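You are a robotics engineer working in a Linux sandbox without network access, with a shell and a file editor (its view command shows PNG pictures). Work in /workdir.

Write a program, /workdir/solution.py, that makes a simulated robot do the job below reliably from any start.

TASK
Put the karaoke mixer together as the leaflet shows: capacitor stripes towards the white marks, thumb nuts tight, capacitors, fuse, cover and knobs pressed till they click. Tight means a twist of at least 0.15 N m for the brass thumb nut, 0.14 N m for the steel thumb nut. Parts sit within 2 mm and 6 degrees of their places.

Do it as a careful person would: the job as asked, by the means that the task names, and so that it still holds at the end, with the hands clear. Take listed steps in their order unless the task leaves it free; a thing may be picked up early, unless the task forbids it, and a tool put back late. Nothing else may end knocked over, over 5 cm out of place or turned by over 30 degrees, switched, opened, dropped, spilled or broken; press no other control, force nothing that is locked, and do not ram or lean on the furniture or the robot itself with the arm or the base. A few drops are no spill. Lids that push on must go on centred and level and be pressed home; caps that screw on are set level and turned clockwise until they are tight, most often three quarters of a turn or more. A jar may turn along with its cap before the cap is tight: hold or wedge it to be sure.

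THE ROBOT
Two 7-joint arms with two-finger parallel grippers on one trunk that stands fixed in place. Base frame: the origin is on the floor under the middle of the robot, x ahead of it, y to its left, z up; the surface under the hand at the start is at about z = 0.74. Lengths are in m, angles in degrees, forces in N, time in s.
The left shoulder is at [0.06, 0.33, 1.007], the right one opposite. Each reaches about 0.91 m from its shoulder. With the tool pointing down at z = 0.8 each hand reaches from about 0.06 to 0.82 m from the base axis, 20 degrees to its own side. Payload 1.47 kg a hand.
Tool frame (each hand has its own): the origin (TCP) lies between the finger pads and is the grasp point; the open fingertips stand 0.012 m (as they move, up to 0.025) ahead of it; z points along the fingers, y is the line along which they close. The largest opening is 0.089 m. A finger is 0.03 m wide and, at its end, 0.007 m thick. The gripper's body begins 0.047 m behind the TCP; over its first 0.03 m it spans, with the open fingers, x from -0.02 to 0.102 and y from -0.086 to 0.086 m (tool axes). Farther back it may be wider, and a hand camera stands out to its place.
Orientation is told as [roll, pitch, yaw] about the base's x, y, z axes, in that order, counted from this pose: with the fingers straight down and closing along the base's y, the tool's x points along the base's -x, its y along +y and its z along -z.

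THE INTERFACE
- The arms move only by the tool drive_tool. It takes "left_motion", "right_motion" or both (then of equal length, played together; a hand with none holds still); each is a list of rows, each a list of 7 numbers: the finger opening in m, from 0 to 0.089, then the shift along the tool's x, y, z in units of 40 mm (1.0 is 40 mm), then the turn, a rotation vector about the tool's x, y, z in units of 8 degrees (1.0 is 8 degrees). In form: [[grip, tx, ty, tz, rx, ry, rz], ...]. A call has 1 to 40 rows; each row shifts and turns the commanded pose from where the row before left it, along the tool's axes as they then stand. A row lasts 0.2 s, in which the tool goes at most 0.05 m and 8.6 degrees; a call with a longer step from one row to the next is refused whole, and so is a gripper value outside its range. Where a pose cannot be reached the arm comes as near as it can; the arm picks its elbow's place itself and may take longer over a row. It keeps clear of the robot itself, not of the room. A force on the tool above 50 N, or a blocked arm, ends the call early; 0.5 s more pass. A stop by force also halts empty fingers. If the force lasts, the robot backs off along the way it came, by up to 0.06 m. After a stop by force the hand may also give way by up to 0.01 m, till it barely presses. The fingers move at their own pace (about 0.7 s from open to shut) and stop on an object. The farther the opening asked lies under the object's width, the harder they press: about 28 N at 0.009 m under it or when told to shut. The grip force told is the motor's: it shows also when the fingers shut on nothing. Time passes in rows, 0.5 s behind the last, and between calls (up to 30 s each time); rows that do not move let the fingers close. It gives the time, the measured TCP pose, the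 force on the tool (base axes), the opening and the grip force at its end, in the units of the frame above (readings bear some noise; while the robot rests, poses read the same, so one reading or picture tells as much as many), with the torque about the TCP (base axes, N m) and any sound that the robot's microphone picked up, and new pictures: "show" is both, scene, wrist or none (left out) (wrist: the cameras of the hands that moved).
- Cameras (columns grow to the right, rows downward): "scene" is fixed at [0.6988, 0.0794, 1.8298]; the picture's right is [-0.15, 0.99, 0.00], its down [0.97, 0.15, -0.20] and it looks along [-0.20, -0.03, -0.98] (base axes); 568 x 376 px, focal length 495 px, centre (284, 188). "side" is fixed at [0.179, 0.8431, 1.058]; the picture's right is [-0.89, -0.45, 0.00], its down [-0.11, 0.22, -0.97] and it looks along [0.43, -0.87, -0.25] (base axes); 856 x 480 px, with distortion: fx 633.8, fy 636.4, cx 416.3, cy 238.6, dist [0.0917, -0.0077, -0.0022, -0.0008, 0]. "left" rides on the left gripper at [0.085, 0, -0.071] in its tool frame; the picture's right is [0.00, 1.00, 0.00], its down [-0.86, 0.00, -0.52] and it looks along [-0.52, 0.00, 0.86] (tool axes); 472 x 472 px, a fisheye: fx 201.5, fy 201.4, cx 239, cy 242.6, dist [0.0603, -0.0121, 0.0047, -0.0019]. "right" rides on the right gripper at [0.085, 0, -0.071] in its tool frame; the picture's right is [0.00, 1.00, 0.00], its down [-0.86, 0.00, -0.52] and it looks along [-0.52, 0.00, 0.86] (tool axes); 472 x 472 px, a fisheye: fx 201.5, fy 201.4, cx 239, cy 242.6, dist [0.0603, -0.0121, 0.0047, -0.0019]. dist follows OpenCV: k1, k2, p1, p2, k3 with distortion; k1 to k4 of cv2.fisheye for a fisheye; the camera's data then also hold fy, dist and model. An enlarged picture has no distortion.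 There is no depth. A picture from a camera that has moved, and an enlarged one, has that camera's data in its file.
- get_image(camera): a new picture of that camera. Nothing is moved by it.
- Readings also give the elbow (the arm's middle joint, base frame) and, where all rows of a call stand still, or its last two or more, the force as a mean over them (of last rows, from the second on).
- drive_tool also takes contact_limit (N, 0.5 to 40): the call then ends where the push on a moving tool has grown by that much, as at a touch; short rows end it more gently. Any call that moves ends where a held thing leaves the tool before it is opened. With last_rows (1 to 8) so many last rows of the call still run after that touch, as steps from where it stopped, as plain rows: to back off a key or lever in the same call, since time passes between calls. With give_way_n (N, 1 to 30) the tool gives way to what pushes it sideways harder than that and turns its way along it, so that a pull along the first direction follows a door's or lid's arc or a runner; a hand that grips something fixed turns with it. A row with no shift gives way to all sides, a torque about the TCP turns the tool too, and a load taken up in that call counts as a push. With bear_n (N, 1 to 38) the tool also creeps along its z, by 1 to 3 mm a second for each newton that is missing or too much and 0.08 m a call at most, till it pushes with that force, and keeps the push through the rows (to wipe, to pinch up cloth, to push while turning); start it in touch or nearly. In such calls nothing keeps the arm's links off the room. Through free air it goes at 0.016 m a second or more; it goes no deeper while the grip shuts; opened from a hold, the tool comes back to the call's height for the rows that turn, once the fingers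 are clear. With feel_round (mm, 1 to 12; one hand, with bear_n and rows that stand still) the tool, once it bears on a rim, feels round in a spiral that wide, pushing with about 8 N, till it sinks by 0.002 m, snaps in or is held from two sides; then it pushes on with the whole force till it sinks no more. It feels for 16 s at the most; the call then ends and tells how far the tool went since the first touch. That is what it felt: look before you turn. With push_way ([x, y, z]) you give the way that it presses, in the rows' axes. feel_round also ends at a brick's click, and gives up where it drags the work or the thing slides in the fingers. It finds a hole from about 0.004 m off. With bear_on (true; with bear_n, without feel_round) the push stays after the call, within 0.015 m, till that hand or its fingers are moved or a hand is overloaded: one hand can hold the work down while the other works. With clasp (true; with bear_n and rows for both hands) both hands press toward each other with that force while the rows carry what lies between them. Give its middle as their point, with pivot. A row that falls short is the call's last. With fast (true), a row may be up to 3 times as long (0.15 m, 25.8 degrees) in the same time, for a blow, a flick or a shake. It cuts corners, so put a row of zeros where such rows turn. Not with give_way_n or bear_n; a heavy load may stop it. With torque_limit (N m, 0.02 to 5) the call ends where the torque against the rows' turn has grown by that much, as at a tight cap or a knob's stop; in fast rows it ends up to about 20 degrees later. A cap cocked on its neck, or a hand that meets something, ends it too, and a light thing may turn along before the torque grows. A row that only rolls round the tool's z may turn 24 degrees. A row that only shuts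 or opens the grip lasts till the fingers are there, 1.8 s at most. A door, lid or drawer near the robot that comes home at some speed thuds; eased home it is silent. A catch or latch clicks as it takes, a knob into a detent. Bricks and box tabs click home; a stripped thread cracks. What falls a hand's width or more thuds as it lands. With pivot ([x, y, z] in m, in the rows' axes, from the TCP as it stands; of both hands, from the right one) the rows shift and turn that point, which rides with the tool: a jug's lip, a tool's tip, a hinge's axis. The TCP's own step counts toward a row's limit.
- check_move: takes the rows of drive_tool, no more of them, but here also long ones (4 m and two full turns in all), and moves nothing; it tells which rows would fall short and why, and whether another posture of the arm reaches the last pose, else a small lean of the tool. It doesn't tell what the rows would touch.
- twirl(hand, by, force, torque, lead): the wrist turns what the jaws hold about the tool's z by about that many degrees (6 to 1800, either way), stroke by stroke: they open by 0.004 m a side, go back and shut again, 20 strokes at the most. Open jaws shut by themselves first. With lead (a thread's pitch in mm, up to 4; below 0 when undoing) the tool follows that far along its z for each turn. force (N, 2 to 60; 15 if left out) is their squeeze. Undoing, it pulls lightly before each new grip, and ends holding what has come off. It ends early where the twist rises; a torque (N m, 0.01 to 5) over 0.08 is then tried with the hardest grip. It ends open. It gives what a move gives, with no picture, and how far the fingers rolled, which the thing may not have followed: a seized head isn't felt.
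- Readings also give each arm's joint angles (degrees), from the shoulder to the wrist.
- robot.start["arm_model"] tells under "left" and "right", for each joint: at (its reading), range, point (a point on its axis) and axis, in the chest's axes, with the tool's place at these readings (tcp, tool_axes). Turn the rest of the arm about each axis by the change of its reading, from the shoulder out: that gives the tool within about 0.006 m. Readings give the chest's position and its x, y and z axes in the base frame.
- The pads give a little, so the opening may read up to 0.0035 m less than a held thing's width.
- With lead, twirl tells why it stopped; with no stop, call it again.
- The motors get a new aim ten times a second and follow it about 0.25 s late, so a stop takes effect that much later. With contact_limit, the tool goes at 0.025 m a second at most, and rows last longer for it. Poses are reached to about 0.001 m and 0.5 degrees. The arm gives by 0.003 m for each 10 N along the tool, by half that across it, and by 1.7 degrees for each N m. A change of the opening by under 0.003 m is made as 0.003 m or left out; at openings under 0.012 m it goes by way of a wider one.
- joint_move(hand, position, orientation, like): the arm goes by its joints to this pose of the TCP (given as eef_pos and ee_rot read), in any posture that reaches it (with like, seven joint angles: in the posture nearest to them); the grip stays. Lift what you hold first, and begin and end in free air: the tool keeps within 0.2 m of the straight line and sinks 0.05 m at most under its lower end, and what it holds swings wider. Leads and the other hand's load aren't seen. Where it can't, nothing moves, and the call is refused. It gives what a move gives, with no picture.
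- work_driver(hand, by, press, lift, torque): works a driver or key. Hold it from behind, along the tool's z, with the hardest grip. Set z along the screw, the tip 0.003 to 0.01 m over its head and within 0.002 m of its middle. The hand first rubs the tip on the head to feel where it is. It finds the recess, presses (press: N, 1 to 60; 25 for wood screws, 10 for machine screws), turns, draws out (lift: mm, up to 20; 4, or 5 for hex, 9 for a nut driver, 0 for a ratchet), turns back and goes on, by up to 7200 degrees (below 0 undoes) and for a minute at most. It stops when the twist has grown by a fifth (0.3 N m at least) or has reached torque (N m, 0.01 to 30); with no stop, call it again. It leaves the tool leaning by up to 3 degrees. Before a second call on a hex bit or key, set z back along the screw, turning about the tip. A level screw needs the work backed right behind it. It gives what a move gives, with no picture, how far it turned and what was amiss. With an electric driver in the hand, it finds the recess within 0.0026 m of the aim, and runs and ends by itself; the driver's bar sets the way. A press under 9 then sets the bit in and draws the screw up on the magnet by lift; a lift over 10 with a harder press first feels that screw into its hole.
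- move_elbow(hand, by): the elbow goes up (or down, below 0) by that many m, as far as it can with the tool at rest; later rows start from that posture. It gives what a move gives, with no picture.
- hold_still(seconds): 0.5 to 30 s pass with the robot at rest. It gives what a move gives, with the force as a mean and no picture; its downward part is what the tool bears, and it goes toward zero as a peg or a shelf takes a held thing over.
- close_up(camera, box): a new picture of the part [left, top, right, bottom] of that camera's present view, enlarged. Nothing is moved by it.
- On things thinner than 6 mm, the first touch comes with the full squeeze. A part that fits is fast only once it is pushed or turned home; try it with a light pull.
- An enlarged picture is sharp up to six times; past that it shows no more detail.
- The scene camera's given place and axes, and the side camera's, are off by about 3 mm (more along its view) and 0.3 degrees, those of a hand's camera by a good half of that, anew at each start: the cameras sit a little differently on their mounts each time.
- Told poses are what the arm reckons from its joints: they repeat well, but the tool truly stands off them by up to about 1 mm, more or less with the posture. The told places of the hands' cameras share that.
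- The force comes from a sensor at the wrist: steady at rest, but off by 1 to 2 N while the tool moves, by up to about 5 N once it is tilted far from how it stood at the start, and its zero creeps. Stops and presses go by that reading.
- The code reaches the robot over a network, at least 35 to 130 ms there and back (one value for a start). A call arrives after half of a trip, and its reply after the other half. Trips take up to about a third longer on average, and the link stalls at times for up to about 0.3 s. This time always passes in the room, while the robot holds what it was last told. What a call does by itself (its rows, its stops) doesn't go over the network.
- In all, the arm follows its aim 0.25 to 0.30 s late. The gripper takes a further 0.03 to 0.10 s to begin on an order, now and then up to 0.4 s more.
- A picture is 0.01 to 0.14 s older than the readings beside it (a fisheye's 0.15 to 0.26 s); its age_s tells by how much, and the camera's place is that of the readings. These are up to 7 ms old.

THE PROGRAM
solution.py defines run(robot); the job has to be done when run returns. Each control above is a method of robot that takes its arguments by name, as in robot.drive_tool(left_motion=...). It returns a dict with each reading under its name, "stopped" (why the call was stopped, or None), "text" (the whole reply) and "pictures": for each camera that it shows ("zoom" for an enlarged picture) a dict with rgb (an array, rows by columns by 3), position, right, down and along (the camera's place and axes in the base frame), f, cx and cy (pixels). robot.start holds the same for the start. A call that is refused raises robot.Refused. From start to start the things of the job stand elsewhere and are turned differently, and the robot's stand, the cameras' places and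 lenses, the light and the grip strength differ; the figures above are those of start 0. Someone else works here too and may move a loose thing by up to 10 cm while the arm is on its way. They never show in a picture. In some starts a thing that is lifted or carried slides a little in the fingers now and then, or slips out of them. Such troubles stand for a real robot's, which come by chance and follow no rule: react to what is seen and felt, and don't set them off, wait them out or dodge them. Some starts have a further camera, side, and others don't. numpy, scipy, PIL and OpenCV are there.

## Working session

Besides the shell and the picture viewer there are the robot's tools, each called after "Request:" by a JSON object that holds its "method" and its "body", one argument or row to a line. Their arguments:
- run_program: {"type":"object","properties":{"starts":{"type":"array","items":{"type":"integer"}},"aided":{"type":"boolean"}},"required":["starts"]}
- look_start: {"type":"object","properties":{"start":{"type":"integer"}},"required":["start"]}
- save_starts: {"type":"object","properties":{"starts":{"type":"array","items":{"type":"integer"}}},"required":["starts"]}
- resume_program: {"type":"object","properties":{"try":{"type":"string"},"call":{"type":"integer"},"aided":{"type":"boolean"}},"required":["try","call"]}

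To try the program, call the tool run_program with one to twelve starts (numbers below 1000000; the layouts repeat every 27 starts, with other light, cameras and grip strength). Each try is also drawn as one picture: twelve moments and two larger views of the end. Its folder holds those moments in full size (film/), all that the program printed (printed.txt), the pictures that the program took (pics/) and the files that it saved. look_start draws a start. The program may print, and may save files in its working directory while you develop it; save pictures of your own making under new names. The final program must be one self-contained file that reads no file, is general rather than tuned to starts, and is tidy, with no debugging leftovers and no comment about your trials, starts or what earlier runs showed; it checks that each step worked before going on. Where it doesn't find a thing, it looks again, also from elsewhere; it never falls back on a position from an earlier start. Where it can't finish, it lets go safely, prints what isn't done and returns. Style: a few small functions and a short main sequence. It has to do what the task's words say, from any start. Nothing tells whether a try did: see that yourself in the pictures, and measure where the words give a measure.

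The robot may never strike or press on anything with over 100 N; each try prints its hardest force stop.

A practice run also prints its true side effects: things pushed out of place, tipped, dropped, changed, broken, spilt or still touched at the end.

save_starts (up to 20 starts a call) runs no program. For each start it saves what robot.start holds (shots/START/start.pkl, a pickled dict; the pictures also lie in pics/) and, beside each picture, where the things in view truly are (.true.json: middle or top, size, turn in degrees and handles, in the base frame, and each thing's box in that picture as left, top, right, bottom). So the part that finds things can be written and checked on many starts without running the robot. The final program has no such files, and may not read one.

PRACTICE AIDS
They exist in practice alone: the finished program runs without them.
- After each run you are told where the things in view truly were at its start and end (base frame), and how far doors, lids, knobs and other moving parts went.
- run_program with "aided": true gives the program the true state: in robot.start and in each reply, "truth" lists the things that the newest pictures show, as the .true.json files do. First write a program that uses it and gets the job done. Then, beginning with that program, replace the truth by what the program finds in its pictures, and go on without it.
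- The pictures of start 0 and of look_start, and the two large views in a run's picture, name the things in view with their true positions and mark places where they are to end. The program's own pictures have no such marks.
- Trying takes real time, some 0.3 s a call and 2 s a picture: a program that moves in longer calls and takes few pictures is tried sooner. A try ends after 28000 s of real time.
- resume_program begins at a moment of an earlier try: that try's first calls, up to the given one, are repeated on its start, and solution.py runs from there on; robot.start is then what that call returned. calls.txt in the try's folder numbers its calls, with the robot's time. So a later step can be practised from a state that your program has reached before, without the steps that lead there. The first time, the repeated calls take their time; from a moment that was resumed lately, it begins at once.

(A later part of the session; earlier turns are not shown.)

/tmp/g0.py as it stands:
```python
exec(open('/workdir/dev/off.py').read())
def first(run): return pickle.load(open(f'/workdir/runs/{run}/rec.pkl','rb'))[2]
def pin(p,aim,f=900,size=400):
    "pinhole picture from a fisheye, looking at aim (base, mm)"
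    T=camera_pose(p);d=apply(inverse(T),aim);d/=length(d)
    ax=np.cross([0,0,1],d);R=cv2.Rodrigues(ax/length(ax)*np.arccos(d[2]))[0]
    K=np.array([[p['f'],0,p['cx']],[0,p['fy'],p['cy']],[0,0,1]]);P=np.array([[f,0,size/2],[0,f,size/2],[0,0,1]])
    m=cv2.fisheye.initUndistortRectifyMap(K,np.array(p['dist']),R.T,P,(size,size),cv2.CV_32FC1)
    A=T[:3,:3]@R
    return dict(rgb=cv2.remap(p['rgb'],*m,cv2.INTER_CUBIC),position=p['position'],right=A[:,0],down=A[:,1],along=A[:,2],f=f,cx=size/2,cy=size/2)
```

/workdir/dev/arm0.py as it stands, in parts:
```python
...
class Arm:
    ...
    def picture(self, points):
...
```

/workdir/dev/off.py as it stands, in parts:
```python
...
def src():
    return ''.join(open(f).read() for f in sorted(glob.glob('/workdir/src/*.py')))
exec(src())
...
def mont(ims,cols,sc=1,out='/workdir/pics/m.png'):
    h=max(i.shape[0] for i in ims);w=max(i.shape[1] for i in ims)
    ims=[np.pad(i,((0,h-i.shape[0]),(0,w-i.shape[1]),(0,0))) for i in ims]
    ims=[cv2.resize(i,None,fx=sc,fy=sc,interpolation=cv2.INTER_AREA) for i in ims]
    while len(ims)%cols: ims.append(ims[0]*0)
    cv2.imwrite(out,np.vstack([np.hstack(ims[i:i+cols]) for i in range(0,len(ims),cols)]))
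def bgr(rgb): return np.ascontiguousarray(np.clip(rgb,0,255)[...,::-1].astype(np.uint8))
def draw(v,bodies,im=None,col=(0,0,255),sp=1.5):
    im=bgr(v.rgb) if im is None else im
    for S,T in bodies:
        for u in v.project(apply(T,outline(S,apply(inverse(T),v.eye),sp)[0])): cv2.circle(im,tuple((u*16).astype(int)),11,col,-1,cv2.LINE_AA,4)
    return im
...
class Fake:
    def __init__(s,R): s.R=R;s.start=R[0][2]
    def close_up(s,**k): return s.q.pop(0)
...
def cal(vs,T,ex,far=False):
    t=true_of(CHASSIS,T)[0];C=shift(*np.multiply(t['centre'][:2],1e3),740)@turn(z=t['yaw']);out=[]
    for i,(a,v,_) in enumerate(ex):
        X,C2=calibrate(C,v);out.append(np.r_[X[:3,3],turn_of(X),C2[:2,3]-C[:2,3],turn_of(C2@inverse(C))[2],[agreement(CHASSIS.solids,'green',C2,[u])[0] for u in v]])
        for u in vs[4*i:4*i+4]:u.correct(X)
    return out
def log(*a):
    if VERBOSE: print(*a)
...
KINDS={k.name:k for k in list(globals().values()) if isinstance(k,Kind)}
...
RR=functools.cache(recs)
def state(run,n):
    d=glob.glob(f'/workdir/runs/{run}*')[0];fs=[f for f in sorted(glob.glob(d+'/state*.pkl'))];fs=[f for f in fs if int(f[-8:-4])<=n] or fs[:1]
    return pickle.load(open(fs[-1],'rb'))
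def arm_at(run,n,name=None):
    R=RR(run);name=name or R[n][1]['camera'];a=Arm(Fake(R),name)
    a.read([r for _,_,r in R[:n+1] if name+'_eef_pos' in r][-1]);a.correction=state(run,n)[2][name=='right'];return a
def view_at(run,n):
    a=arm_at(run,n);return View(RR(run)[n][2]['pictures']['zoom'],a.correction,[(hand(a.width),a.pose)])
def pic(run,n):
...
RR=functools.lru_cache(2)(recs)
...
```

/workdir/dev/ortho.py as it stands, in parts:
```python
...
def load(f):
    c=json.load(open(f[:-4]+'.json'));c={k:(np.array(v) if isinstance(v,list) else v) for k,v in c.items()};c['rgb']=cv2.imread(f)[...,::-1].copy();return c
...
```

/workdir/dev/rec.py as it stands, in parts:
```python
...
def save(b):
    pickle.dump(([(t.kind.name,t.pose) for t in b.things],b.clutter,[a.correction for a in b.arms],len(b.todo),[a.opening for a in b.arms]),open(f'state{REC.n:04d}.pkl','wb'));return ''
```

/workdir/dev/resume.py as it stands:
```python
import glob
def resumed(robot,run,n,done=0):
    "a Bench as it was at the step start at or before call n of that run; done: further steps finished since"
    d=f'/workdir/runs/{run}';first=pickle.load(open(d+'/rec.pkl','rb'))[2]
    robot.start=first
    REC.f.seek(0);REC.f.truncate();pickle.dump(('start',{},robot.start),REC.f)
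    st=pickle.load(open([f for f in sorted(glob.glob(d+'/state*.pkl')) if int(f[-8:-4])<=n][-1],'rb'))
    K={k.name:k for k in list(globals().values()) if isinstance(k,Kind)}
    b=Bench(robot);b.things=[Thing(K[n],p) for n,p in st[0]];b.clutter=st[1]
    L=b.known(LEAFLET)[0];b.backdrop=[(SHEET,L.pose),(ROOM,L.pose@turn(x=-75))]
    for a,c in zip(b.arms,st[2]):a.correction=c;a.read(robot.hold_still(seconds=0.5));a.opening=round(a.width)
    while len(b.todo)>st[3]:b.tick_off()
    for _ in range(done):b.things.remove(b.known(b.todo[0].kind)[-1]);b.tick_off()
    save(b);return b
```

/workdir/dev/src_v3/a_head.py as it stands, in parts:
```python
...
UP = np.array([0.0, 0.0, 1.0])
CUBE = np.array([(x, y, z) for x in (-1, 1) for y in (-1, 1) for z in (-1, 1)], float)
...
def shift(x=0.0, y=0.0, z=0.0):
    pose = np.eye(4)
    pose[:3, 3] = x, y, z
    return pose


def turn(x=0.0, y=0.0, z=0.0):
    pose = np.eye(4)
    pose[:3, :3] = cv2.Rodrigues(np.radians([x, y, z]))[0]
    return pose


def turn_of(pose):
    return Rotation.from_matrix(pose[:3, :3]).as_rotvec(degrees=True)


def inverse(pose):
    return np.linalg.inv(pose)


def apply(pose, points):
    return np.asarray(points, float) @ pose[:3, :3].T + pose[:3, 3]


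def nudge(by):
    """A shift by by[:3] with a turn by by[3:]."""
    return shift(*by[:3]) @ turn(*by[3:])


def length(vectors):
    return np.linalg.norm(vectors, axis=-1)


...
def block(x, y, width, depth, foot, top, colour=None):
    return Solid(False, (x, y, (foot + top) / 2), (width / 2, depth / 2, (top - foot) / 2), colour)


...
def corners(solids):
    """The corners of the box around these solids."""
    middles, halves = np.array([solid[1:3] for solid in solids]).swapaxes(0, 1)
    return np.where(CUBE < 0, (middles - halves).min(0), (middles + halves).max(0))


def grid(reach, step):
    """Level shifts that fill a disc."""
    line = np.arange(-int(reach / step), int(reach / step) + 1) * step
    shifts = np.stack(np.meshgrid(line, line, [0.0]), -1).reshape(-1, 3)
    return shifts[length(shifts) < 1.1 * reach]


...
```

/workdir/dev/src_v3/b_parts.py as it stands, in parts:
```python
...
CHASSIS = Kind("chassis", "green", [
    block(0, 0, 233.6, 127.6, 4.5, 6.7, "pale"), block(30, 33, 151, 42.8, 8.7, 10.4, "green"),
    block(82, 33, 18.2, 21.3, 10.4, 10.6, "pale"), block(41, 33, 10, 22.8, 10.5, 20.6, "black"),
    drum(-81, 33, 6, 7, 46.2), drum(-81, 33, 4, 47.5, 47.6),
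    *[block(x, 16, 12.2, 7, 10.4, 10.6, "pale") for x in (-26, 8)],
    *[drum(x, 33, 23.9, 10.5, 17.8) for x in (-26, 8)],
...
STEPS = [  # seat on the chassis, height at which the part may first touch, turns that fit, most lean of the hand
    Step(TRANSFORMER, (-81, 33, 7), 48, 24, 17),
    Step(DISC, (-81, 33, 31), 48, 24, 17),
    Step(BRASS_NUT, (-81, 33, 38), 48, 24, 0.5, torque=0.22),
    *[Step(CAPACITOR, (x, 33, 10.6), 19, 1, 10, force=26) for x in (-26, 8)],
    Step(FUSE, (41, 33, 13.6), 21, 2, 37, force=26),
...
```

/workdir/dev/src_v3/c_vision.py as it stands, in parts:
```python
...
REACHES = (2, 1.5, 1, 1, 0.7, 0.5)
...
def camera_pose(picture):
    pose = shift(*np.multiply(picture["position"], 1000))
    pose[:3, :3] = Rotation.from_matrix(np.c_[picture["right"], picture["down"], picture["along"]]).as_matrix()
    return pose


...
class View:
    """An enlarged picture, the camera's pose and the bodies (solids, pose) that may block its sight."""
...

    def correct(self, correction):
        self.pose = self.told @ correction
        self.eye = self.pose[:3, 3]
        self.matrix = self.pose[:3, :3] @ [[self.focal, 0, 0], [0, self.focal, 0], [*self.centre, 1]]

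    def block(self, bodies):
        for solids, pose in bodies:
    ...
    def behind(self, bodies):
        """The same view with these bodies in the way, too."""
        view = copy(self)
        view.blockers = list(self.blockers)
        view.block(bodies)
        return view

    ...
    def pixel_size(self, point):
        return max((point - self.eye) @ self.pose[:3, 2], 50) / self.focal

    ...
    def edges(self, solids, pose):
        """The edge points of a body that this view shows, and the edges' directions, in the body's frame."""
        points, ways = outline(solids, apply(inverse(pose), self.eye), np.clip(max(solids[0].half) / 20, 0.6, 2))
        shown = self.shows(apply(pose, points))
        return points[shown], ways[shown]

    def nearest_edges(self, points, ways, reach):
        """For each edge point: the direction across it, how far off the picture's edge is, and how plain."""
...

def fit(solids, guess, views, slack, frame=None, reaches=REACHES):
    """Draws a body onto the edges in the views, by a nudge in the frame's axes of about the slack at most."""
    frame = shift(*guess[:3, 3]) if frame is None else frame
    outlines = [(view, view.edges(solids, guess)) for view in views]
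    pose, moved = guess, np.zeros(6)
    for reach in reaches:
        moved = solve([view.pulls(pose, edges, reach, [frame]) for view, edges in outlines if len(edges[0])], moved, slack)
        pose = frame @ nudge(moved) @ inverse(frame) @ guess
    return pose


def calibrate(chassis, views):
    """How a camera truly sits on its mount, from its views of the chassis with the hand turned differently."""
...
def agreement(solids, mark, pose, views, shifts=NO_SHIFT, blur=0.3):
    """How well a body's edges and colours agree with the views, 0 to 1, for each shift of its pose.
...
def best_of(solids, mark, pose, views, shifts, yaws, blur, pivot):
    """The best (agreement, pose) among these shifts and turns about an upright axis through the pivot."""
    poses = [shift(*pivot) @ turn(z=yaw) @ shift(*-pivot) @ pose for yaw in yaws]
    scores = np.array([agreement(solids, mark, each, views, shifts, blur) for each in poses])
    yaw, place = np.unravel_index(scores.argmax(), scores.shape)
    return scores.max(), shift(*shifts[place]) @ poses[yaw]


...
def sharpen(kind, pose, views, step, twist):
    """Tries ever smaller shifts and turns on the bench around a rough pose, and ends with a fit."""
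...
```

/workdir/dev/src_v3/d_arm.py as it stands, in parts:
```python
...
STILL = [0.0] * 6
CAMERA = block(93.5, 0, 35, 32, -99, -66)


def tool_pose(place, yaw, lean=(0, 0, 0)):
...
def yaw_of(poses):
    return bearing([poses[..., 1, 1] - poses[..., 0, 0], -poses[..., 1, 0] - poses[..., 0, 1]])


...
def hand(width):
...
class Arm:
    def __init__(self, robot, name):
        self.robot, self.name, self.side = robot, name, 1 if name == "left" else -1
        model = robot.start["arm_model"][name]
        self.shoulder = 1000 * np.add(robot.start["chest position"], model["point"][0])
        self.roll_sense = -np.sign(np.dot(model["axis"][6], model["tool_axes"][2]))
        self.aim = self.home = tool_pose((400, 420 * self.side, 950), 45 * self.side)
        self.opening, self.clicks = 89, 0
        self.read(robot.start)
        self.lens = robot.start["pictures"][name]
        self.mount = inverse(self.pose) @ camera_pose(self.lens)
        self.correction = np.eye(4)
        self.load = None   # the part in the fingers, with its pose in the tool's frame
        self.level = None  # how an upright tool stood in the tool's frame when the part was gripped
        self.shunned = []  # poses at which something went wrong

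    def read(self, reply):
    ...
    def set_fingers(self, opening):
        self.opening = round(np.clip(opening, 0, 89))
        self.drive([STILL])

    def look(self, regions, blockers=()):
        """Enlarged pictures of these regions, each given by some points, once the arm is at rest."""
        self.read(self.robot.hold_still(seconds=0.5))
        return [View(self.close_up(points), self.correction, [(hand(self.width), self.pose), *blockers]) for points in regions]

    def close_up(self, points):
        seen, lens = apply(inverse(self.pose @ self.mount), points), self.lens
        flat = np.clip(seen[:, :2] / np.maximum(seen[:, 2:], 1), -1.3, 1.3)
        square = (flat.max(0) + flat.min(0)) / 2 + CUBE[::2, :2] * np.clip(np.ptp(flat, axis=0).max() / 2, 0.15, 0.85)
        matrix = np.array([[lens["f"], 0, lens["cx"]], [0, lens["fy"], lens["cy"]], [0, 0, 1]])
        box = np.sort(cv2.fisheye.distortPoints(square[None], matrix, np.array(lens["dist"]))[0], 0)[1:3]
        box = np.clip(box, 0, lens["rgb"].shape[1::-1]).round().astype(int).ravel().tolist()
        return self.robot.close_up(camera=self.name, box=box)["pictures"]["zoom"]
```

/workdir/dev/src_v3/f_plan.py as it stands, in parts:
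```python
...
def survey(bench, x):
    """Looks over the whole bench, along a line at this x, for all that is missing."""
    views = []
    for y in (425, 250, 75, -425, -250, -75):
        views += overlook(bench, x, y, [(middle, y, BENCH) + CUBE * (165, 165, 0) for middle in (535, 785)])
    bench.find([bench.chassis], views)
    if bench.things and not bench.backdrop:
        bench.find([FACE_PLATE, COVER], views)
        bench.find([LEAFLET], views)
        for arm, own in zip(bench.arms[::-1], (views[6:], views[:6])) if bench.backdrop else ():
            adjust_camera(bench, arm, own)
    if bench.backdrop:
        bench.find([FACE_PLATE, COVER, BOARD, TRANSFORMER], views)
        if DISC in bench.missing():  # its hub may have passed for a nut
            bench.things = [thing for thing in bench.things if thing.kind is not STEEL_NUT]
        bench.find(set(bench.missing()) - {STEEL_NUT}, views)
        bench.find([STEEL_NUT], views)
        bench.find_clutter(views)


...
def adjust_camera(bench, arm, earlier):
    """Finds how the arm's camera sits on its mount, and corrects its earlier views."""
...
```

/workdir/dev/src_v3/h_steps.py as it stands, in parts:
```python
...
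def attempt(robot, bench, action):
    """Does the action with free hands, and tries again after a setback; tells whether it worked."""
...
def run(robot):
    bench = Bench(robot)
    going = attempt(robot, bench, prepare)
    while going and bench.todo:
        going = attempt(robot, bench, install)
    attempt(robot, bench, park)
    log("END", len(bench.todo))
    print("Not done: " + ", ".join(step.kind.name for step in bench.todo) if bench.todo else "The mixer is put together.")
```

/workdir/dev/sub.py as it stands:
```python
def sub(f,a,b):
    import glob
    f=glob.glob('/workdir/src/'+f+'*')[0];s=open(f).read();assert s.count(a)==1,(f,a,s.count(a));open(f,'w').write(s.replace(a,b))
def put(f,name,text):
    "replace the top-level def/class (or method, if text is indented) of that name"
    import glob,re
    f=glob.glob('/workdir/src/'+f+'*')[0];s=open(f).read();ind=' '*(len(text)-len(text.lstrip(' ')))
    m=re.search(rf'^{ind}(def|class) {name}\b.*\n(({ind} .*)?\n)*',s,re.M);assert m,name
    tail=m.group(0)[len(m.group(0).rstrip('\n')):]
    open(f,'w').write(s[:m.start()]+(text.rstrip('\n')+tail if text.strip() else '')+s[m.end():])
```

```bash
cd /workdir && cat > /tmp/g5.py <<'E'
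exec(open('/tmp/g0.py').read())
D=pickle.load(open('/tmp/LU.pkl','rb'));XS=[pickle.load(open(f'/tmp/X{i}.pkl','rb')) for i in(0,1)]
def mk(done): return replace(CHASSIS,mark=None,solids=CHASSIS.solids+[x._replace(middle=tuple(np.add(x.middle,st.seat))) for st in STEPS[:done] for x in st.kind.solids])
def ev(d,C):
    K=KINDS[d['k']];T1,T2=d['T1'],d['T2']
    v1=View(d['p'][0],C,[(hand(d['w1']),T1)]);vs=[View(p,C,[(hand(d['w2']),T2)]) for p in d['p'][1:]]
    P=shift(*np.multiply(d['t1']['centre'][:2],1e3),740)@turn(z=d['t1']['yaw'])
    P1=fit(K.solids,P,[v1],(3,3,.001,.001,.001,1 if K.symmetry else .001));L=inverse(T1)@P1;P2=T2@L
    M=mk(d['done']);G=shift(*np.multiply(d['tc']['centre'][:2],1e3),740)@turn(z=d['tc']['yaw']);vs=[v.behind([(K.solids,P2)]) for v in vs]
    s,G1=sharpen(M,G,vs,5,5);G2=fit(M.solids,G1,vs,(3,3,2,.01,.01,2));s2=agreement(M.solids,None,G2,vs)[0]
    e=(P2-G2)[:3,3]-(np.multiply(d['t2']['centre'],1e3)-G[:3,3]);e[2]=0
    return [*(e@T2[:3,:3])[:2],L[1,3],G2[2,3]-740,s,s2]
E=np.array([[ev(d,C) for C in(d['C'],XS[0][d['run'],d['arm']],XS[1][d['run'],d['arm']])] for d in D])
pickle.dump(E,open('/tmp/E.pkl','wb'))
ok=np.array([(d['run'],d['arm']) not in[('179','left'),('183','left')] for d in D])
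for m in(ok,~ok):
    print(m.sum());print('median',np.median(E[m],0));print('mad',1.48*np.median(abs(E[m]-np.median(E[m],0)),0));print('q',np.quantile(abs(E[m]),.95,axis=0))
E
time python3 /tmp/g5.py
```

```text
121
median [[-0.28 -0.2   0.08  0.14  0.49  0.5 ]
 [-0.22 -0.13 -0.23 -0.    0.49  0.5 ]
 [-0.22 -0.24 -0.25 -0.    0.48  0.49]]
mad [[0.77 0.6  0.47 0.39 0.06 0.05]
 [0.74 0.61 0.44 0.48 0.06 0.05]
 [0.84 0.62 0.46 0.43 0.06 0.06]]
q [[1.83 1.33 0.96 0.86 0.56 0.57]
 [1.8  1.32 1.24 0.98 0.56 0.57]
 [1.81 1.46 1.25 1.03 0.56 0.56]]
13
median [[-1.55 -0.1  -0.4   2.15  0.33  0.53]
 [ 0.31 -0.02  0.09 -0.22  0.54  0.54]
 [ 0.33  0.15  0.23 -0.34  0.51  0.52]]
mad [[0.65 0.17 0.22 0.43 0.07 0.03]
 [0.5  0.39 0.27 0.21 0.01 0.01]
 [0.52 0.52 0.29 0.63 0.02 0.02]]
q [[2.41 0.63 0.57 2.7  0.43 0.56]
 [1.22 0.61 0.68 0.98 0.55 0.56]
 [0.99 0.88 0.81 1.57 0.56 0.57]]
real	1m11.755s
user	1m49.118s
sys	0m3.559s
```

```bash
cd /workdir && cat > /tmp/g6.py <<'E'
exec(open('/tmp/g0.py').read())
D=pickle.load(open('/tmp/LU.pkl','rb'));E=pickle.load(open('/tmp/E.pkl','rb'))
for f in(lambda d:d['run']+d['arm'][0],lambda d:d['k']):
  for key in sorted({f(d) for d in D}):
    m=np.array([f(d)==key for d in D])
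    if m.sum()>3:print(key,m.sum(),'chassis',np.median(E[m,0,:4],0),'finger',np.median(E[m,1,:4],0),'sd',E[m,1,:4].std(0))
E
python3 /tmp/g6.py
```

```text
166l 4 chassis [ 0.02 -0.25 -0.08 -0.24] finger [ 0.   -0.24  0.11 -0.09] sd [1.02 0.26 0.19 0.18]
166r 8 chassis [-0.08 -0.95 -0.38 -0.16] finger [-0.64 -0.32 -0.91  0.25] sd [0.82 0.82 0.58 0.32]
169l 4 chassis [-0.32 -0.22  0.11 -0.42] finger [-0.2  -0.26  0.26 -0.48] sd [0.7  0.8  0.3  0.27]
169r 9 chassis [ 0.12 -0.35 -0.33  0.07] finger [-0.47 -0.34 -0.34  0.59] sd [0.57 1.05 0.51 0.17]
170l 7 chassis [-0.49 -0.13 -0.12 -0.07] finger [-0.23  0.13 -0.49 -0.89] sd [0.82 0.39 0.14 0.35]
170r 7 chassis [-0.37 -0.12  0.03 -0.  ] finger [-0.17 -0.07  0.24 -0.25] sd [0.37 0.63 0.32 0.13]
171l 8 chassis [-0.46  0.11  0.7   0.06] finger [-0.27  0.09  0.27 -0.21] sd [0.61 0.58 0.28 0.32]
171r 5 chassis [ 0.68 -0.4   0.22  0.54] finger [ 0.49 -0.42 -0.4   0.72] sd [0.97 0.66 0.5  0.12]
175l 4 chassis [-0.33 -0.16  0.23  0.21] finger [-0.17 -0.11 -0.16  0.12] sd [0.67 0.59 0.3  0.23]
175r 9 chassis [-0.47 -0.23  0.4   0.34] finger [ 0.28  0.01 -0.25 -0.37] sd [0.7  0.62 0.28 0.39]
176r 11 chassis [-0.2  -0.1   0.64  0.34] finger [-0.1  -0.06 -0.41  0.32] sd [0.9  0.86 0.59 0.21]
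179l 10 chassis [-1.56 -0.12 -0.4   2.35] finger [ 0.32  0.02  0.12 -0.25] sd [0.64 0.38 0.35 0.33]
181l 5 chassis [-0.39 -0.29  0.17  0.15] finger [-0.54 -0.25 -0.08  0.22] sd [0.29 0.32 0.19 0.44]
181r 7 chassis [ 0.32 -0.51  0.25  0.1 ] finger [ 0.27 -0.45 -0.34  0.07] sd [0.94 0.77 0.53 0.3 ]
184l 9 chassis [-0.13  0.33  0.22  0.45] finger [ 0.5   0.34 -0.48 -0.29] sd [0.43 0.69 0.29 0.24]
188l 7 chassis [-1.52 -0.31 -0.08  0.82] finger [-0.67 -0.39 -0.19 -0.03] sd [0.52 0.38 0.26 0.13]
188r 5 chassis [-0.14 -0.15  0.34  0.36] finger [-0.57  0.47 -0.34  0.89] sd [0.69 0.32 0.22 0.3 ]
black knob 27 chassis [-0.22 -0.35  0.02  0.15] finger [-0.23 -0.16 -0.23  0.19] sd [0.66 0.6  0.48 0.43]
brass thumb nut 11 chassis [-0.49 -0.3   0.05  0.26] finger [-0.37 -0.31 -0.05 -0.02] sd [0.65 0.54 0.39 0.6 ]
capacitor 29 chassis [-0.65 -0.1  -0.04  0.32] finger [ 0.08 -0.04 -0.07 -0.11] sd [0.83 0.84 0.64 0.35]
clamp disc 12 chassis [-0.26 -0.08  0.14  0.11] finger [-0.02 -0.07  0.1  -0.1 ] sd [0.41 0.31 0.35 0.41]
heat sink 9 chassis [-0.28 -0.13  0.23  0.54] finger [-0.4  -0.13 -0.22  0.45] sd [0.53 0.8  0.66 0.44]
radio module 11 chassis [0.6  0.33 0.05 0.  ] finger [ 0.43  0.34 -0.16 -0.18] sd [1.03 0.86 0.61 0.53]
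steel thumb nut 19 chassis [-0.68  0.15  0.36  0.27] finger [-0.34  0.13 -0.27 -0.09] sd [0.98 0.73 0.4  0.62]
transformer 16 chassis [-0.77 -0.42 -0.11  0.25] finger [-0.84 -0.33 -0.3  -0.34] sd [0.66 0.32 0.26 0.38]
```

```bash
cd /workdir && cat > /tmp/e.py <<'E'
exec(open('dev/sub.py').read())
put('c','calibrate','')
put('c','__init__','''    def __init__(self, picture, pose, blockers):
        self.rgb = cv2.GaussianBlur(picture["rgb"].astype(np.float32), (0, 0), 0.8)
        self.pose, self.eye, self.focal = pose, pose[:3, 3], picture["f"]
        self.matrix = pose[:3, :3] @ [[self.focal, 0, 0], [0, self.focal, 0], [picture["cx"], picture["cy"], 1]]
        self.blockers, self.maps = [], {}
        self.block(blockers)
''')
sub('c','''    def correct(self, correction):
        self.pose = self.told @ correction
        self.eye = self.pose[:3, 3]
        self.matrix = self.pose[:3, :3] @ [[self.focal, 0, 0], [0, self.focal, 0], [*self.centre, 1]]

''','')
put('c','pulls','''    def pulls(self, pose, edges, reach, frame):
        """Weighted equations (last column: the right side) for a nudge in this frame that brings the edges home."""
        points = apply(pose, edges[0])
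        across, gap, plain = self.nearest_edges(points, edges[1] @ pose[:3, :3].T, reach)
        pixel = self.pixel_size(points.mean(0))
        weight = np.sqrt(plain / (1 + (gap / max(0.4 * reach, 0.6 * pixel)) ** 2)) / (0.3 + pixel)
        lever = np.radians(np.cross(points - frame[:3, 3], across))
        return weight[:, None] * np.column_stack([across @ frame[:3, :3], lever @ frame[:3, :3], gap])
''')
put('c','solve','')
put('c','fit','''def fit(solids, guess, views, slack, frame=None, reaches=REACHES):
    """Draws a body onto the edges in the views, by a nudge in the frame's axes of about the slack at most."""
    frame = shift(*guess[:3, 3]) if frame is None else frame
    outlines = [(view, view.edges(solids, guess)) for view in views]
    pose, moved, stiffness = guess, np.zeros(6), 1 / np.maximum(slack, 0.001)
    for reach in reaches:
        pulls = [view.pulls(pose, edges, reach, frame) for view, edges in outlines if len(edges[0])]
        equations = np.vstack([*pulls, np.c_[np.diag(stiffness), -moved * stiffness]])
        moved += np.linalg.lstsq(equations[:, :-1], equations[:, -1], rcond=None)[0]
        pose = frame @ nudge(moved) @ inverse(frame) @ guess
    return pose
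''')
sub('d','CAMERA = block(93.5, 0, 35, 32, -99, -66)\n','CAMERA = block(93.5, 0, 35, 32, -99, -66)\nOPEN_TIPS = [block(0.17, y, 29.66, 7.6, -5, 10.55) for y in (-48.2, 48.2)]\n')
put('d','look','''    def look(self, regions, blockers=()):
        """Enlarged pictures of these regions, each given by some points, once the arm is at rest."""
        self.read(self.robot.hold_still(seconds=0.5))
        blockers = [(hand(self.width), self.pose), *blockers]
        return [View(picture, camera_pose(picture) @ self.correction, blockers) for picture in map(self.close_up, regions)]

    def calibrate(self):
        """Finds how the camera truly sits on its mount, from all pictures so far of the wide open fingertips."""
        self.read(self.robot.hold_still(seconds=0.5))
        self.tip_views += [View(self.close_up(apply(self.pose, corners([tip]))), self.mount, []) for tip in OPEN_TIPS]
        shifts = np.vstack([grid(7, 0.7) + z * UP for z in np.arange(-9, 9, 0.7)])
        rough = best_of(OPEN_TIPS, None, np.eye(4), self.tip_views, shifts, [0], 0.7, UP)[1]
        tips = fit(OPEN_TIPS, rough, self.tip_views, (3, 3, 3, 0, 0, 0), reaches=(1, 0.7, 0.5, 0.3, 0.3))
        self.correction = inverse(tips @ self.mount) @ self.mount
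        log("calibrated", self.name, self.correction[:3, 3])
''')
import re,glob
for f in glob.glob('src/*.py'):
    s=open(f).read();s2=re.sub(r'(?<=[ (])0\.001(?=[,)])','0',s).replace('np.maximum(slack, 0)','np.maximum(slack, 0.001)');open(f,'w').write(s2)
E
python3 /tmp/e.py; sed -i "s/return View(RR(run)\[n\]\[2\]\['pictures'\]\['zoom'\],a.correction,/p=RR(run)[n][2]['pictures']['zoom'];return View(p,camera_pose(p)@a.correction,/" dev/off.py
cat > /tmp/g7.py <<'E'
exec(open('/tmp/g0.py').read())
F=pickle.load(open('/tmp/F.pkl','rb'));X=pickle.load(open('/tmp/X0.pkl','rb'));D=[];XX={}
class FK(Fake):
    def hold_still(s,**k):return s.start
for (run,n),(L,C) in F.items():
    f=FK([('start',{},first('023_start'+run))]);a=Arm(f,n);f.q=[{'pictures':{'zoom':L[i][0]}} for i in(1,2)];t=time.time();a.calibrate()
    D.append(a.mount[:3,:3]@(a.correction-X[run,n])[:3,3]);XX[run,n]=a.correction
D=np.array(D);print(D.mean(0),D.std(0),abs(D-D.mean(0)).max(0),time.time()-t);pickle.dump(XX,open('/tmp/X2.pkl','wb'))
E
python3 /tmp/g7.py
```

```text
Traceback (most recent call last):
  File "/tmp/g7.py", line 6, in <module>
    f=FK([('start',{},first('023_start'+run))]);a=Arm(f,n);f.q=[{'pictures':{'zoom':L[i][0]}} for i in(1,2)];t=time.time();a.calibrate()
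                                                                                                                           ~~~~~~~~~~~^^
  File "<string>", line 671, in calibrate
AttributeError: 'Arm' object has no attribute 'tip_views'
```

```bash
cd /workdir && cat > /tmp/e.py <<'E'
exec(open('dev/sub.py').read())
put('d','calibrate','''    def look_at_tips(self):
        """Enlarged pictures of the wide open fingertips, as views in the tool's frame."""
        self.set_fingers(89)
        return [View(self.close_up(apply(self.pose, corners([tip]))), self.mount, []) for tip in OPEN_TIPS]
''')
put('f','adjust_camera','''def calibrate(bench):
    """Finds how each hand's camera truly sits on its mount, from the fingertips seen before two backgrounds."""
    for arm in bench.arms:
        views = arm.look_at_tips()
        travel(bench, arm, arm.home)
        views += arm.look_at_tips()
        shifts = np.vstack([grid(7, 0.7) + z * UP for z in np.arange(-9, 9, 0.7)])
        rough = best_of(OPEN_TIPS, None, np.eye(4), views, shifts, [0], 0.7, UP)[1]
        tips = fit(OPEN_TIPS, rough, views, (3, 3, 3, 0, 0, 0), reaches=(1, 0.7, 0.5, 0.3, 0.3))
        arm.correction = inverse(tips @ arm.mount) @ arm.mount
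        log("calibrated", arm.name, arm.correction[:3, 3], [agreement(OPEN_TIPS, None, tips, [v])[0].round(2) for v in views])
''')
sub('f','''        for arm, own in zip(bench.arms[::-1], (views[6:], views[:6])) if bench.backdrop else ():
            adjust_camera(bench, arm, own)
''','')
sub('h','going = attempt(robot, bench, prepare)','going = attempt(robot, bench, calibrate) and attempt(robot, bench, prepare)')
E
python3 /tmp/e.py
cat > /tmp/g7.py <<'E'
exec(open('/tmp/g0.py').read())
F=pickle.load(open('/tmp/F.pkl','rb'));X=pickle.load(open('/tmp/X0.pkl','rb'));D=[];XX={}
class FK(Fake):
    def drive_tool(s,**k):return dict(s.start,stopped=None)
travel=lambda *a:0
class B:pass
for (run,n),(L,C) in F.items():
    f=FK([('start',{},first('023_start'+run))]);a=Arm(f,n);f.q=[{'pictures':{'zoom':L[i][0]}} for i in(1,2,1,2)];t=time.time();B.arms=[a];calibrate(B)
    D.append(a.mount[:3,:3]@(a.correction-X[run,n])[:3,3]);XX[run,n]=a.correction
D=np.array(D);print(D.mean(0),D.std(0),abs(D-D.mean(0)).max(0),time.time()-t);pickle.dump(XX,open('/tmp/X2.pkl','wb'))
E
python3 /tmp/g7.py
```

```text
[0.31 0.06 0.34] [0.66 1.03 1.09] [1.45 3.33 5.04] 0.2012803554534912
```

```bash
cd /workdir && cat >> /tmp/g7.py <<'E'
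print(D.T)
print(inverse(L[1][1])@camera_pose(L[1][0])-a.mount, L[1][0]['cx'],L[1][0]['cy'])
ims=[]
for key in list(F)[:6]:
    L,C=F[key]
    for p,T,w in L[1:3]:
        v=View(p,camera_pose(p)@XX[key],[]);ims.append(draw(v,[(OPEN_TIPS,T)],bgr(255*(np.clip(v.rgb,0,255)/255)**.6),sp=1))
mont(ims,4,.6)
E
python3 /tmp/g7.py
```

```text
[0.31 0.06 0.34] [0.66 1.03 1.09] [1.45 3.33 5.04] 0.2219243049621582
[[ 0.01  1.04  0.39  1.18 -0.61 -0.74 -0.12 -0.21  0.41  0.54  0.68  0.94 -0.35  0.53  0.24  1.28  0.17 -0.93  0.01  0.3   1.77 -0.41  0.71  0.66]
 [-0.57  0.17 -0.86 -0.82  0.2   0.33  0.3   1.16  0.65  0.77  0.26  1.03 -1.13 -1.27 -0.57  0.26  0.3   0.89 -1.01 -1.42  3.39 -1.04  0.12  0.31]
 [ 0.31  0.5  -0.2   0.68 -0.37  0.16  0.18  0.11  0.13 -0.43  0.03  0.21  0.09  0.28  0.3   0.48  0.19  0.32 -0.33  0.2   5.38  0.1  -0.23  0.01]]
[[-0.    0.   -0.    0.78]
 [ 0.   -0.   -0.    0.48]
 [ 0.   -0.   -0.    0.05]
 [ 0.    0.    0.    0.  ]] 908.7 -204.6
```

View /workdir/pics/m.png

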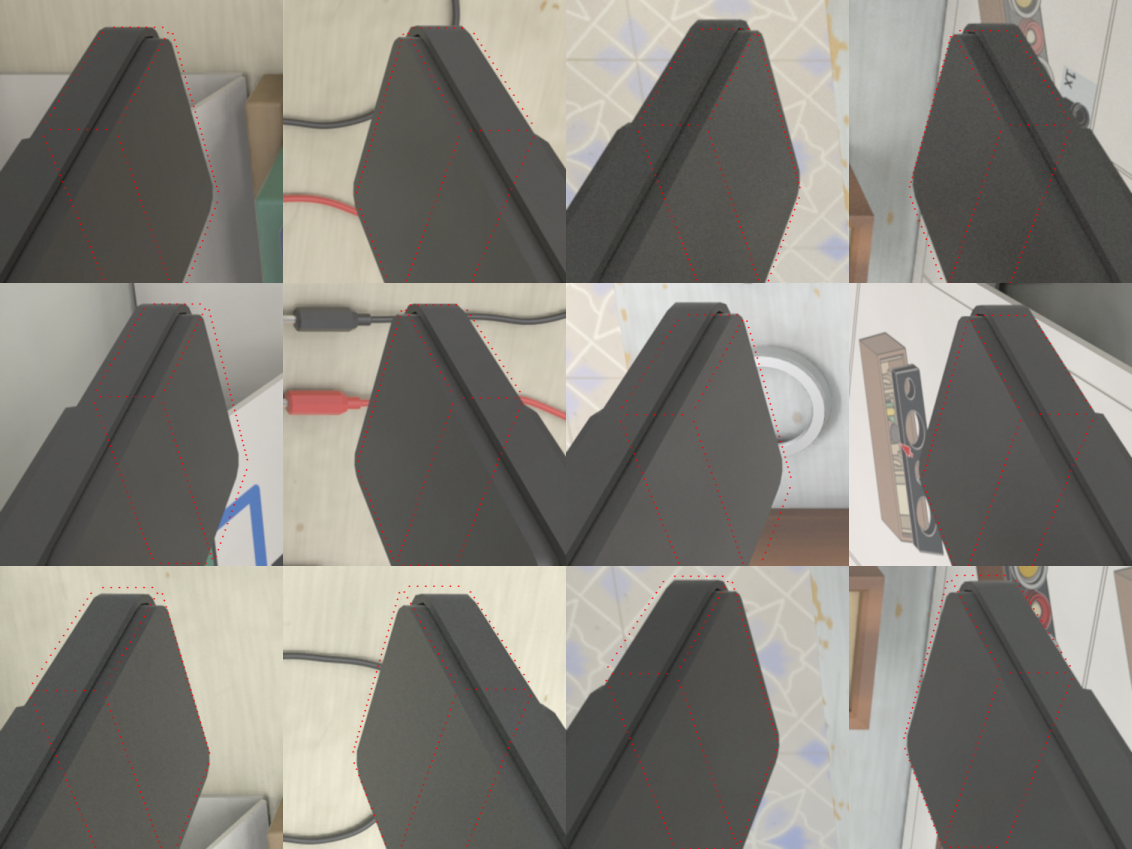

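```bash
cd /workdir && cat > /tmp/g8.py <<'E'
exec(open('/tmp/g0.py').read())
run='022_start188';R=RR(run)
for n in('left','right'):
    a=Arm(Fake(R),n);M=[];print(a.mount[:3,3],R[0][2]['pictures'][n]['position'],R[0][2][n+'_eef_pos'],R[0][2][n+'_ee_rot'])
    for name,k,r in R[1:]:
        if n+'_eef_pos' in r:a.read(r);last=r
        if name=='close_up' and k['camera']==n:
            m=inverse(a.pose)@camera_pose(r['pictures']['zoom']);M.append([*m[:3,3],*turn_of(m@inverse(a.mount)),yaw_of(a.pose)]);pp=r['pictures']['zoom'];ll=last
    M=np.array(M);print(pp['position'],pp['right'],ll[n+'_eef_pos'],ll[n+'_ee_rot']);print(M.mean(0),M.std(0));print(M[::9])
E
python3 /tmp/g8.py
```

```text
[ 84.8  -0.1 -71.2] [0.34 0.19 1.15] [0.423, 0.1874, 1.0786] [0.0, 0.0, 0.0]
[0.69 0.06 0.9 ] [ 0.05 -1.   -0.  ] [0.6031, 0.0527, 0.8329] [0.0, -0.1, -176.9]
[ 85.34  -0.11 -71.06  -0.02  -0.15  -0.04  87.89] [ 0.22  0.22  0.15  0.05  0.05  0.03 91.27]
[[  85.48   -0.2   -70.8    -0.09   -0.15   -0.02   90.  ]
 [  85.7    -0.2   -70.72    0.06   -0.19    0.    180.  ]
 [  85.21    0.    -71.05    0.05   -0.22   -0.02  165.2 ]
 [  85.28   -0.04  -71.05   -0.02   -0.15   -0.06  167.8 ]
 [  85.25    0.15  -71.05   -0.05   -0.11   -0.     82.9 ]
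 [  85.43   -0.3   -70.95   -0.05   -0.16   -0.09   93.4 ]
 [  85.22   -0.28  -71.2    -0.1    -0.07   -0.04   92.75]
 [  85.49    0.28  -71.05    0.01   -0.16   -0.02  150.1 ]
 [  85.29    0.22  -71.05    0.06   -0.24   -0.04 -176.9 ]]
[ 84.6    0.42 -71.1 ] [ 0.36 -0.14  1.12] [0.4406, -0.1403, 1.046] [0.1, 0.0, 0.0]
[0.65 0.11 0.91] [0.98 0.04 0.2 ] [0.6681, 0.035, 0.8348] [11.7, 4.0, -86.6]
[ 85.41   0.47 -71.04   0.04  -0.09   0.05 -79.43] [ 0.33  0.44  0.17  0.04  0.05  0.04 54.38]
[[ 85.67   0.79 -70.79   0.05  -0.07   0.08 -90.05]
 [ 85.65   0.61 -71.2    0.07  -0.09   0.1  -99.8 ]
 [ 84.7   -0.62 -70.76  -0.07  -0.09   0.1   93.14]
 [ 85.43   0.75 -71.17   0.08  -0.09   0.09 -83.31]
 [ 85.61   0.55 -71.15   0.06  -0.13   0.02 -87.1 ]
 [ 85.72   0.7  -70.95   0.03  -0.14   0.07 -89.6 ]
 [ 85.44   0.67 -71.12   0.04  -0.05   0.07 -86.57]]
```

```bash
cd /workdir && cat > /tmp/g8.py <<'E'
exec(open('/tmp/g0.py').read())
for run in ['022_start188','022_start176','022_start166']:
  R=RR(run)
  for n in('left','right'):
    a=Arm(Fake(R),n);P=[(a.pose.copy(),camera_pose(a.lens))]
    for name,k,r in R[1:]:
        if n+'_eef_pos' in r:a.read(r)
        if name=='close_up' and k['camera']==n:P.append((a.pose.copy(),camera_pose(r['pictures']['zoom'])))
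    A=np.vstack([np.c_[T[:3,:3],np.eye(3)] for T,C in P]+[[0,0,100,0,0,0]]);b=np.r_[np.concatenate([(C-T)[:3,3] for T,C in P]),-7100];x=np.linalg.lstsq(A,b,rcond=None)[0]
    M0=turn(y=-31)@turn(z=90);b2=np.r_[np.concatenate([turn_of(C@inverse(T@M0)) for T,C in P]),0];x2=np.linalg.lstsq(A,b2,rcond=None)[0]
    print(run[-3:],n,x,(A@x-b)[:-1].reshape(-1,3).std(0),'rot',x2,(A@x2-b2)[:-1].reshape(-1,3).std(0))
E
python3 /tmp/g8.py
```

```text
188 left [ 85.17   0.03 -71.     0.29  -0.07   0.09] [0.19 0.16 0.13] rot [ 0.01 -0.14  0.    0.01  0.09  0.02] [0.03 0.03 0.03]
188 right [ 85.05   0.01 -71.     0.61   0.46   0.13] [0.15 0.14 0.14] rot [ 0.01 -0.13 -0.    0.02  0.08  0.03] [0.03 0.03 0.03]
176 left [ 85.18   0.02 -71.     0.12  -0.3    0.2 ] [0.16 0.16 0.14] rot [ 0.01 -0.14  0.   -0.01 -0.06  0.11] [0.03 0.02 0.03]
176 right [ 84.99  -0.01 -71.     0.83  -0.12   0.06] [0.17 0.17 0.17] rot [ 0.   -0.14  0.   -0.   -0.06  0.11] [0.03 0.03 0.03]
166 left [ 85.09  -0.02 -71.     0.27  -0.21   0.1 ] [0.19 0.14 0.16] rot [-0.01 -0.14 -0.    0.08 -0.05 -0.04] [0.03 0.03 0.04]
166 right [ 85.11   0.03 -71.     0.64   0.24   0.06] [0.16 0.17 0.15] rot [-0.   -0.14  0.    0.09 -0.06 -0.03] [0.03 0.03 0.03]
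```

```bash
cd /workdir && cat > /tmp/e.py <<'E'
exec(open('dev/sub.py').read())
put('d','look','''    def look(self, regions, blockers=()):
        """Enlarged pictures of these regions, each given by some points, once the arm is at rest."""
        self.read(self.robot.hold_still(seconds=0.5))
        blockers = [(hand(self.width), self.pose), *blockers]
        return [View(self.close_up(points), self.pose @ self.mount, blockers) for points in regions]
''')
sub('d','        self.correction = np.eye(4)\n','')
sub('f','arm.correction = inverse(tips @ arm.mount) @ arm.mount','arm.mount = inverse(tips) @ arm.mount')
sub('f','arm.correction[:3, 3]','tips[:3, 3]')
E
python3 /tmp/e.py; sed -i 's/a.correction for a/a.mount for a/' dev/rec.py; sed -i 's/a.correction=c/a.mount=c/' dev/resume.py
python3 - <<'E'
s=open('/workdir/dev/off.py').read()
s=s.replace("a.correction=state(run,n)[2][name=='right'];return a","c=state(run,n)[2][name=='right'];a.mount=c if c[0,3]>50 else MOUNTS.get((run[-3:],name),a.mount@c);return a")
s=s.replace("camera_pose(p)@a.correction","a.pose@a.mount")
s+="MOUNTS=pickle.load(open('/tmp/X2.pkl','rb'))\n"
open('/workdir/dev/off.py','w').write(s)
E
cat > /tmp/g7.py <<'E'
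exec(open('/tmp/g0.py').read())
F=pickle.load(open('/tmp/F.pkl','rb'));X=pickle.load(open('/tmp/X0.pkl','rb'));D=[];XX={}
class FK(Fake):
    def drive_tool(s,**k):return dict(s.start,stopped=None)
travel=lambda *a:0
class B:pass
for (run,n),(L,C) in F.items():
    f=FK([('start',{},first('023_start'+run))]);a=Arm(f,n);f.q=[{'pictures':{'zoom':L[i][0]}} for i in(1,2,1,2)];t=time.time();B.arms=[a];calibrate(B)
    D.append((a.mount@inverse(inverse(L[1][1])@camera_pose(L[1][0])@X[run,n]))[:3,3]);XX[run,n]=a.mount
D=np.array(D);print(np.median(D,0),D.std(0));print(D.T);pickle.dump(XX,open('/tmp/X2.pkl','wb'))
key=list(F)[abs(D).max(1).argmax()];print(key);ims=[]
for p,T,w in F[key][0][1:3]:
    v=View(p,XX[key],[]);ims.append(draw(v,[(OPEN_TIPS,np.eye(4))],bgr(255*(np.clip(v.rgb,0,255)/255)**.6),sp=1))
mont(ims,2,.7)
E
python3 /tmp/g7.py
```

```text
[ 0.01 -0.01  0.01] [0.45 0.69 1.19]
[[ 0.    0.07  0.01 -0.08  0.04 -0.06  0.05 -0.06  0.04 -0.08  0.02 -0.03 -0.34  0.05  0.02 -0.09  0.04 -0.18  0.02  0.05  2.17  0.05  0.01 -0.06]
 [-0.02 -0.05  0.    0.01 -0.05 -0.08  0.03  0.06  0.02 -0.04  0.02 -0.01 -0.16 -0.02 -0.01  0.04 -0.02  0.04  0.   -0.06  3.44 -0.05  0.   -0.05]
 [ 0.01 -0.02  0.02  0.02 -0.02  0.04 -0.02  0.06 -0.01  0.03 -0.01  0.02  0.04  0.01 -0.    0.05 -0.    0.1  -0.01  0.    5.95 -0.   -0.01  0.04]]
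('184', 'left')
```

View /workdir/pics/m.png

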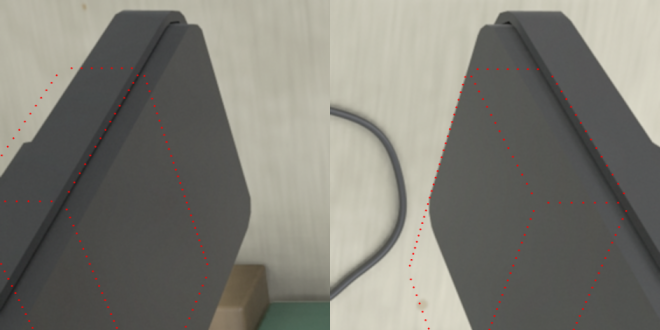

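```bash
cd /workdir && cat > /tmp/e.py <<'E'
exec(open('dev/sub.py').read())
sub('d','29.66, 7.6, -5, 10.55)','29.66, 7.6, -22, 10.55, "black")')
sub('f','best_of(OPEN_TIPS, None,','best_of(OPEN_TIPS, "black",')
sub('d','apply(self.pose, corners([tip]))','apply(self.pose, corners([tip]) + 4 * UP)')
E
python3 /tmp/e.py; python3 /tmp/g7.py
sed -i "s/XS=.*//; s/View(d\['p'\]\[0\],C,/View(d['p'][0],T1@C[0],/; s/View(p,C,/View(p,T2@C[1],/" /tmp/g5.py
python3 - <<'E'
s=open('/tmp/g5.py').read()
s=s.replace("(d['C'],XS[0][d['run'],d['arm']],XS[1][d['run'],d['arm']])","([inverse(d[t])@camera_pose(d['p'][i])@d['C'] for i,t in enumerate(('T1','T2'))],[MOUNTS[d['run'],d['arm']]]*2)")
open('/tmp/g5.py','w').write(s)
E
python3 /tmp/g5.py
```

```text
[-0.04 -0.01  0.03] [0.89 0.88 1.52]
[[ 0.    0.09  3.06 -1.53  0.07 -0.06  0.06 -0.07  0.07 -0.06  0.03 -0.02 -0.33 -1.47  0.02 -0.09  0.06 -0.17 -1.36  0.09 -1.36  0.06 -1.42 -0.05]
 [-0.02 -0.05  3.87  1.08 -0.05 -0.09  0.01  0.06  0.02 -0.04  0.   -0.01 -0.17 -0.99 -0.01  0.03 -0.02  0.02  0.93 -0.07  1.   -0.05  1.04 -0.06]
 [ 0.02 -0.03  7.08  2.05 -0.03  0.05 -0.02  0.06 -0.02  0.03  0.    0.03  0.04  1.79  0.    0.05 -0.01  0.1   1.6  -0.01  1.7  -0.01  1.78  0.03]]
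('169', 'left')
121
median [[-0.28 -0.2   0.08  0.15  0.49  0.5 ]
 [-0.05  0.01 -0.01 -0.24  0.45  0.5 ]]
mad [[0.77 0.61 0.47 0.38 0.05 0.05]
 [0.81 0.51 0.13 0.7  0.09 0.05]]
q [[1.83 1.33 0.96 0.86 0.56 0.57]
 [2.23 1.02 1.03 2.07 0.56 0.57]]
13
median [[-1.56 -0.1  -0.4   2.15  0.33  0.53]
 [-0.36 -0.19 -0.03 -0.28  0.53  0.54]]
mad [[0.67 0.17 0.22 0.51 0.08 0.03]
 [0.2  0.49 0.07 0.36 0.01 0.01]]
q [[2.39 0.61 0.57 2.76 0.43 0.56]
 [0.66 0.61 0.88 1.84 0.55 0.56]]
```

```bash
cd /workdir && cat > /tmp/e.py <<'E'
exec(open('dev/sub.py').read())
sub('d','OPEN_TIPS = [block(0.17, y, 29.66, 7.6, -22, 10.55, "black") for y in (-48.2, 48.2)]','''TIPS = [edge for side in (-1, 1) for edge in (  # the lines that the wide open fingertips draw in the picture
    block(-14.65, 44.4 * side, 0, 0, 0, 8), block(0, 44.4 * side, 20, 0, 10.58, 10.58),
    block(15, 49.3 * side, 0, 4.4, 10.45, 10.45), block(15, 52 * side, 0, 0, 0, 8))]''')
sub('f','best_of(OPEN_TIPS, "black",','best_of(TIPS, None,')
sub('f','fit(OPEN_TIPS','fit(TIPS');sub('f','agreement(OPEN_TIPS','agreement(TIPS')
sub('d','apply(self.pose, corners([tip]) + 4 * UP)), self.mount, []) for tip in OPEN_TIPS]','apply(self.pose, corners(tip) + CUBE)), self.mount, []) for tip in (TIPS[:4], TIPS[4:])]')
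E
python3 /tmp/e.py; sed -i 's/OPEN_TIPS/TIPS/' /tmp/g7.py; cat >> /tmp/g7.py <<'E'
shifts = np.vstack([grid(7, 0.7) + z * UP for z in np.arange(-9, 9, 0.7)]);o=[]
for (run,n),(L,C) in F.items():
    vs=[View(p,inverse(T)@camera_pose(p),[]) for p,T,w in L[1:3]];s=agreement(TIPS,None,np.eye(4),vs,shifts,.7);b=shifts[s.argmax()];o.append([s.max(),s[length(shifts-b)>2.5].max(),*b])
print(np.array(o).T)
E
python3 /tmp/g7.py;python3 /tmp/g5.py
```

```text
[-0.03 -0.01  0.  ] [1.8  0.72 2.3 ]
[[ -0.01  -0.01  -0.02  -0.16  -0.03  -0.07  -0.03  -0.1   -0.02  -0.11  -0.    -0.08  -0.36  -0.02  -0.01  -0.14  -0.02  -0.23  -0.02  -0.02  -4.01   0.01   7.85
   -0.11]
 [ -0.02  -0.03  -0.     0.04  -0.04  -0.07   0.     0.06   0.02  -0.01   0.    -0.01  -0.17   0.01  -0.01   0.05  -0.02   0.04  -0.    -0.04   3.56  -0.05  -0.19
   -0.06]
 [  0.    -0.02   0.01   0.02  -0.02   0.03  -0.03   0.05  -0.     0.03  -0.     0.02   0.03  -0.04  -0.01   0.04  -0.01   0.09  -0.02  -0.01 -11.49  -0.01   0.15
    0.03]]
('184', 'left')
[[ 0.55  0.61  0.52  0.65  0.41  0.67  0.61  0.6   0.7   0.67  0.6   0.63  0.47  0.52  0.76  0.54  0.52  0.51  0.54  0.76  0.58  0.52  0.62  0.57]
 [ 0.44  0.5   0.41  0.55  0.4   0.53  0.56  0.43  0.48  0.59  0.45  0.49  0.46  0.36  0.44  0.5   0.39  0.47  0.51  0.4   0.55  0.41  0.61  0.55]
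 [ 0.7  -1.4  -1.4   2.1   0.7  -0.7  -1.4   1.4   0.    1.4   0.   -0.7  -7.    0.7  -1.4  -0.7   0.   -0.7  -6.3  -2.8   6.3   2.8  -7.    1.4 ]
 [-0.7   0.7   0.7  -0.7   0.   -0.7   2.1   1.4  -0.7   0.   -0.7   0.    0.   -0.7   0.7   2.1  -1.4   2.1  -1.4  -2.8  -2.8  -2.1   0.    1.4 ]
 [-2.    3.6   2.2   0.1  -3.4   0.8   0.8  -4.1   0.1  -3.4   0.8   0.8  -6.2   3.6  -0.6  -0.6  -0.6   0.1  -4.8   2.9   7.8  -4.8  -4.8   0.1 ]]
121
median [[-0.28 -0.2   0.08  0.15  0.49  0.5 ]
 [-0.22  0.01 -0.03 -0.06  0.48  0.5 ]]
mad [[0.77 0.61 0.47 0.38 0.05 0.05]
 [0.57 0.51 0.1  0.45 0.06 0.05]]
q [[1.83 1.33 0.96 0.86 0.56 0.57]
 [8.32 1.3  0.4  0.88 0.56 0.56]]
13
median [[-1.56 -0.1  -0.4   2.15  0.33  0.53]
 [-0.48 -0.2  -0.08 -0.09  0.54  0.54]]
mad [[0.67 0.17 0.22 0.51 0.08 0.03]
 [0.32 0.49 0.05 0.15 0.01 0.01]]
q [[2.39 0.61 0.57 2.76 0.43 0.56]
 [1.03 0.61 0.24 0.52 0.56 0.56]]
```

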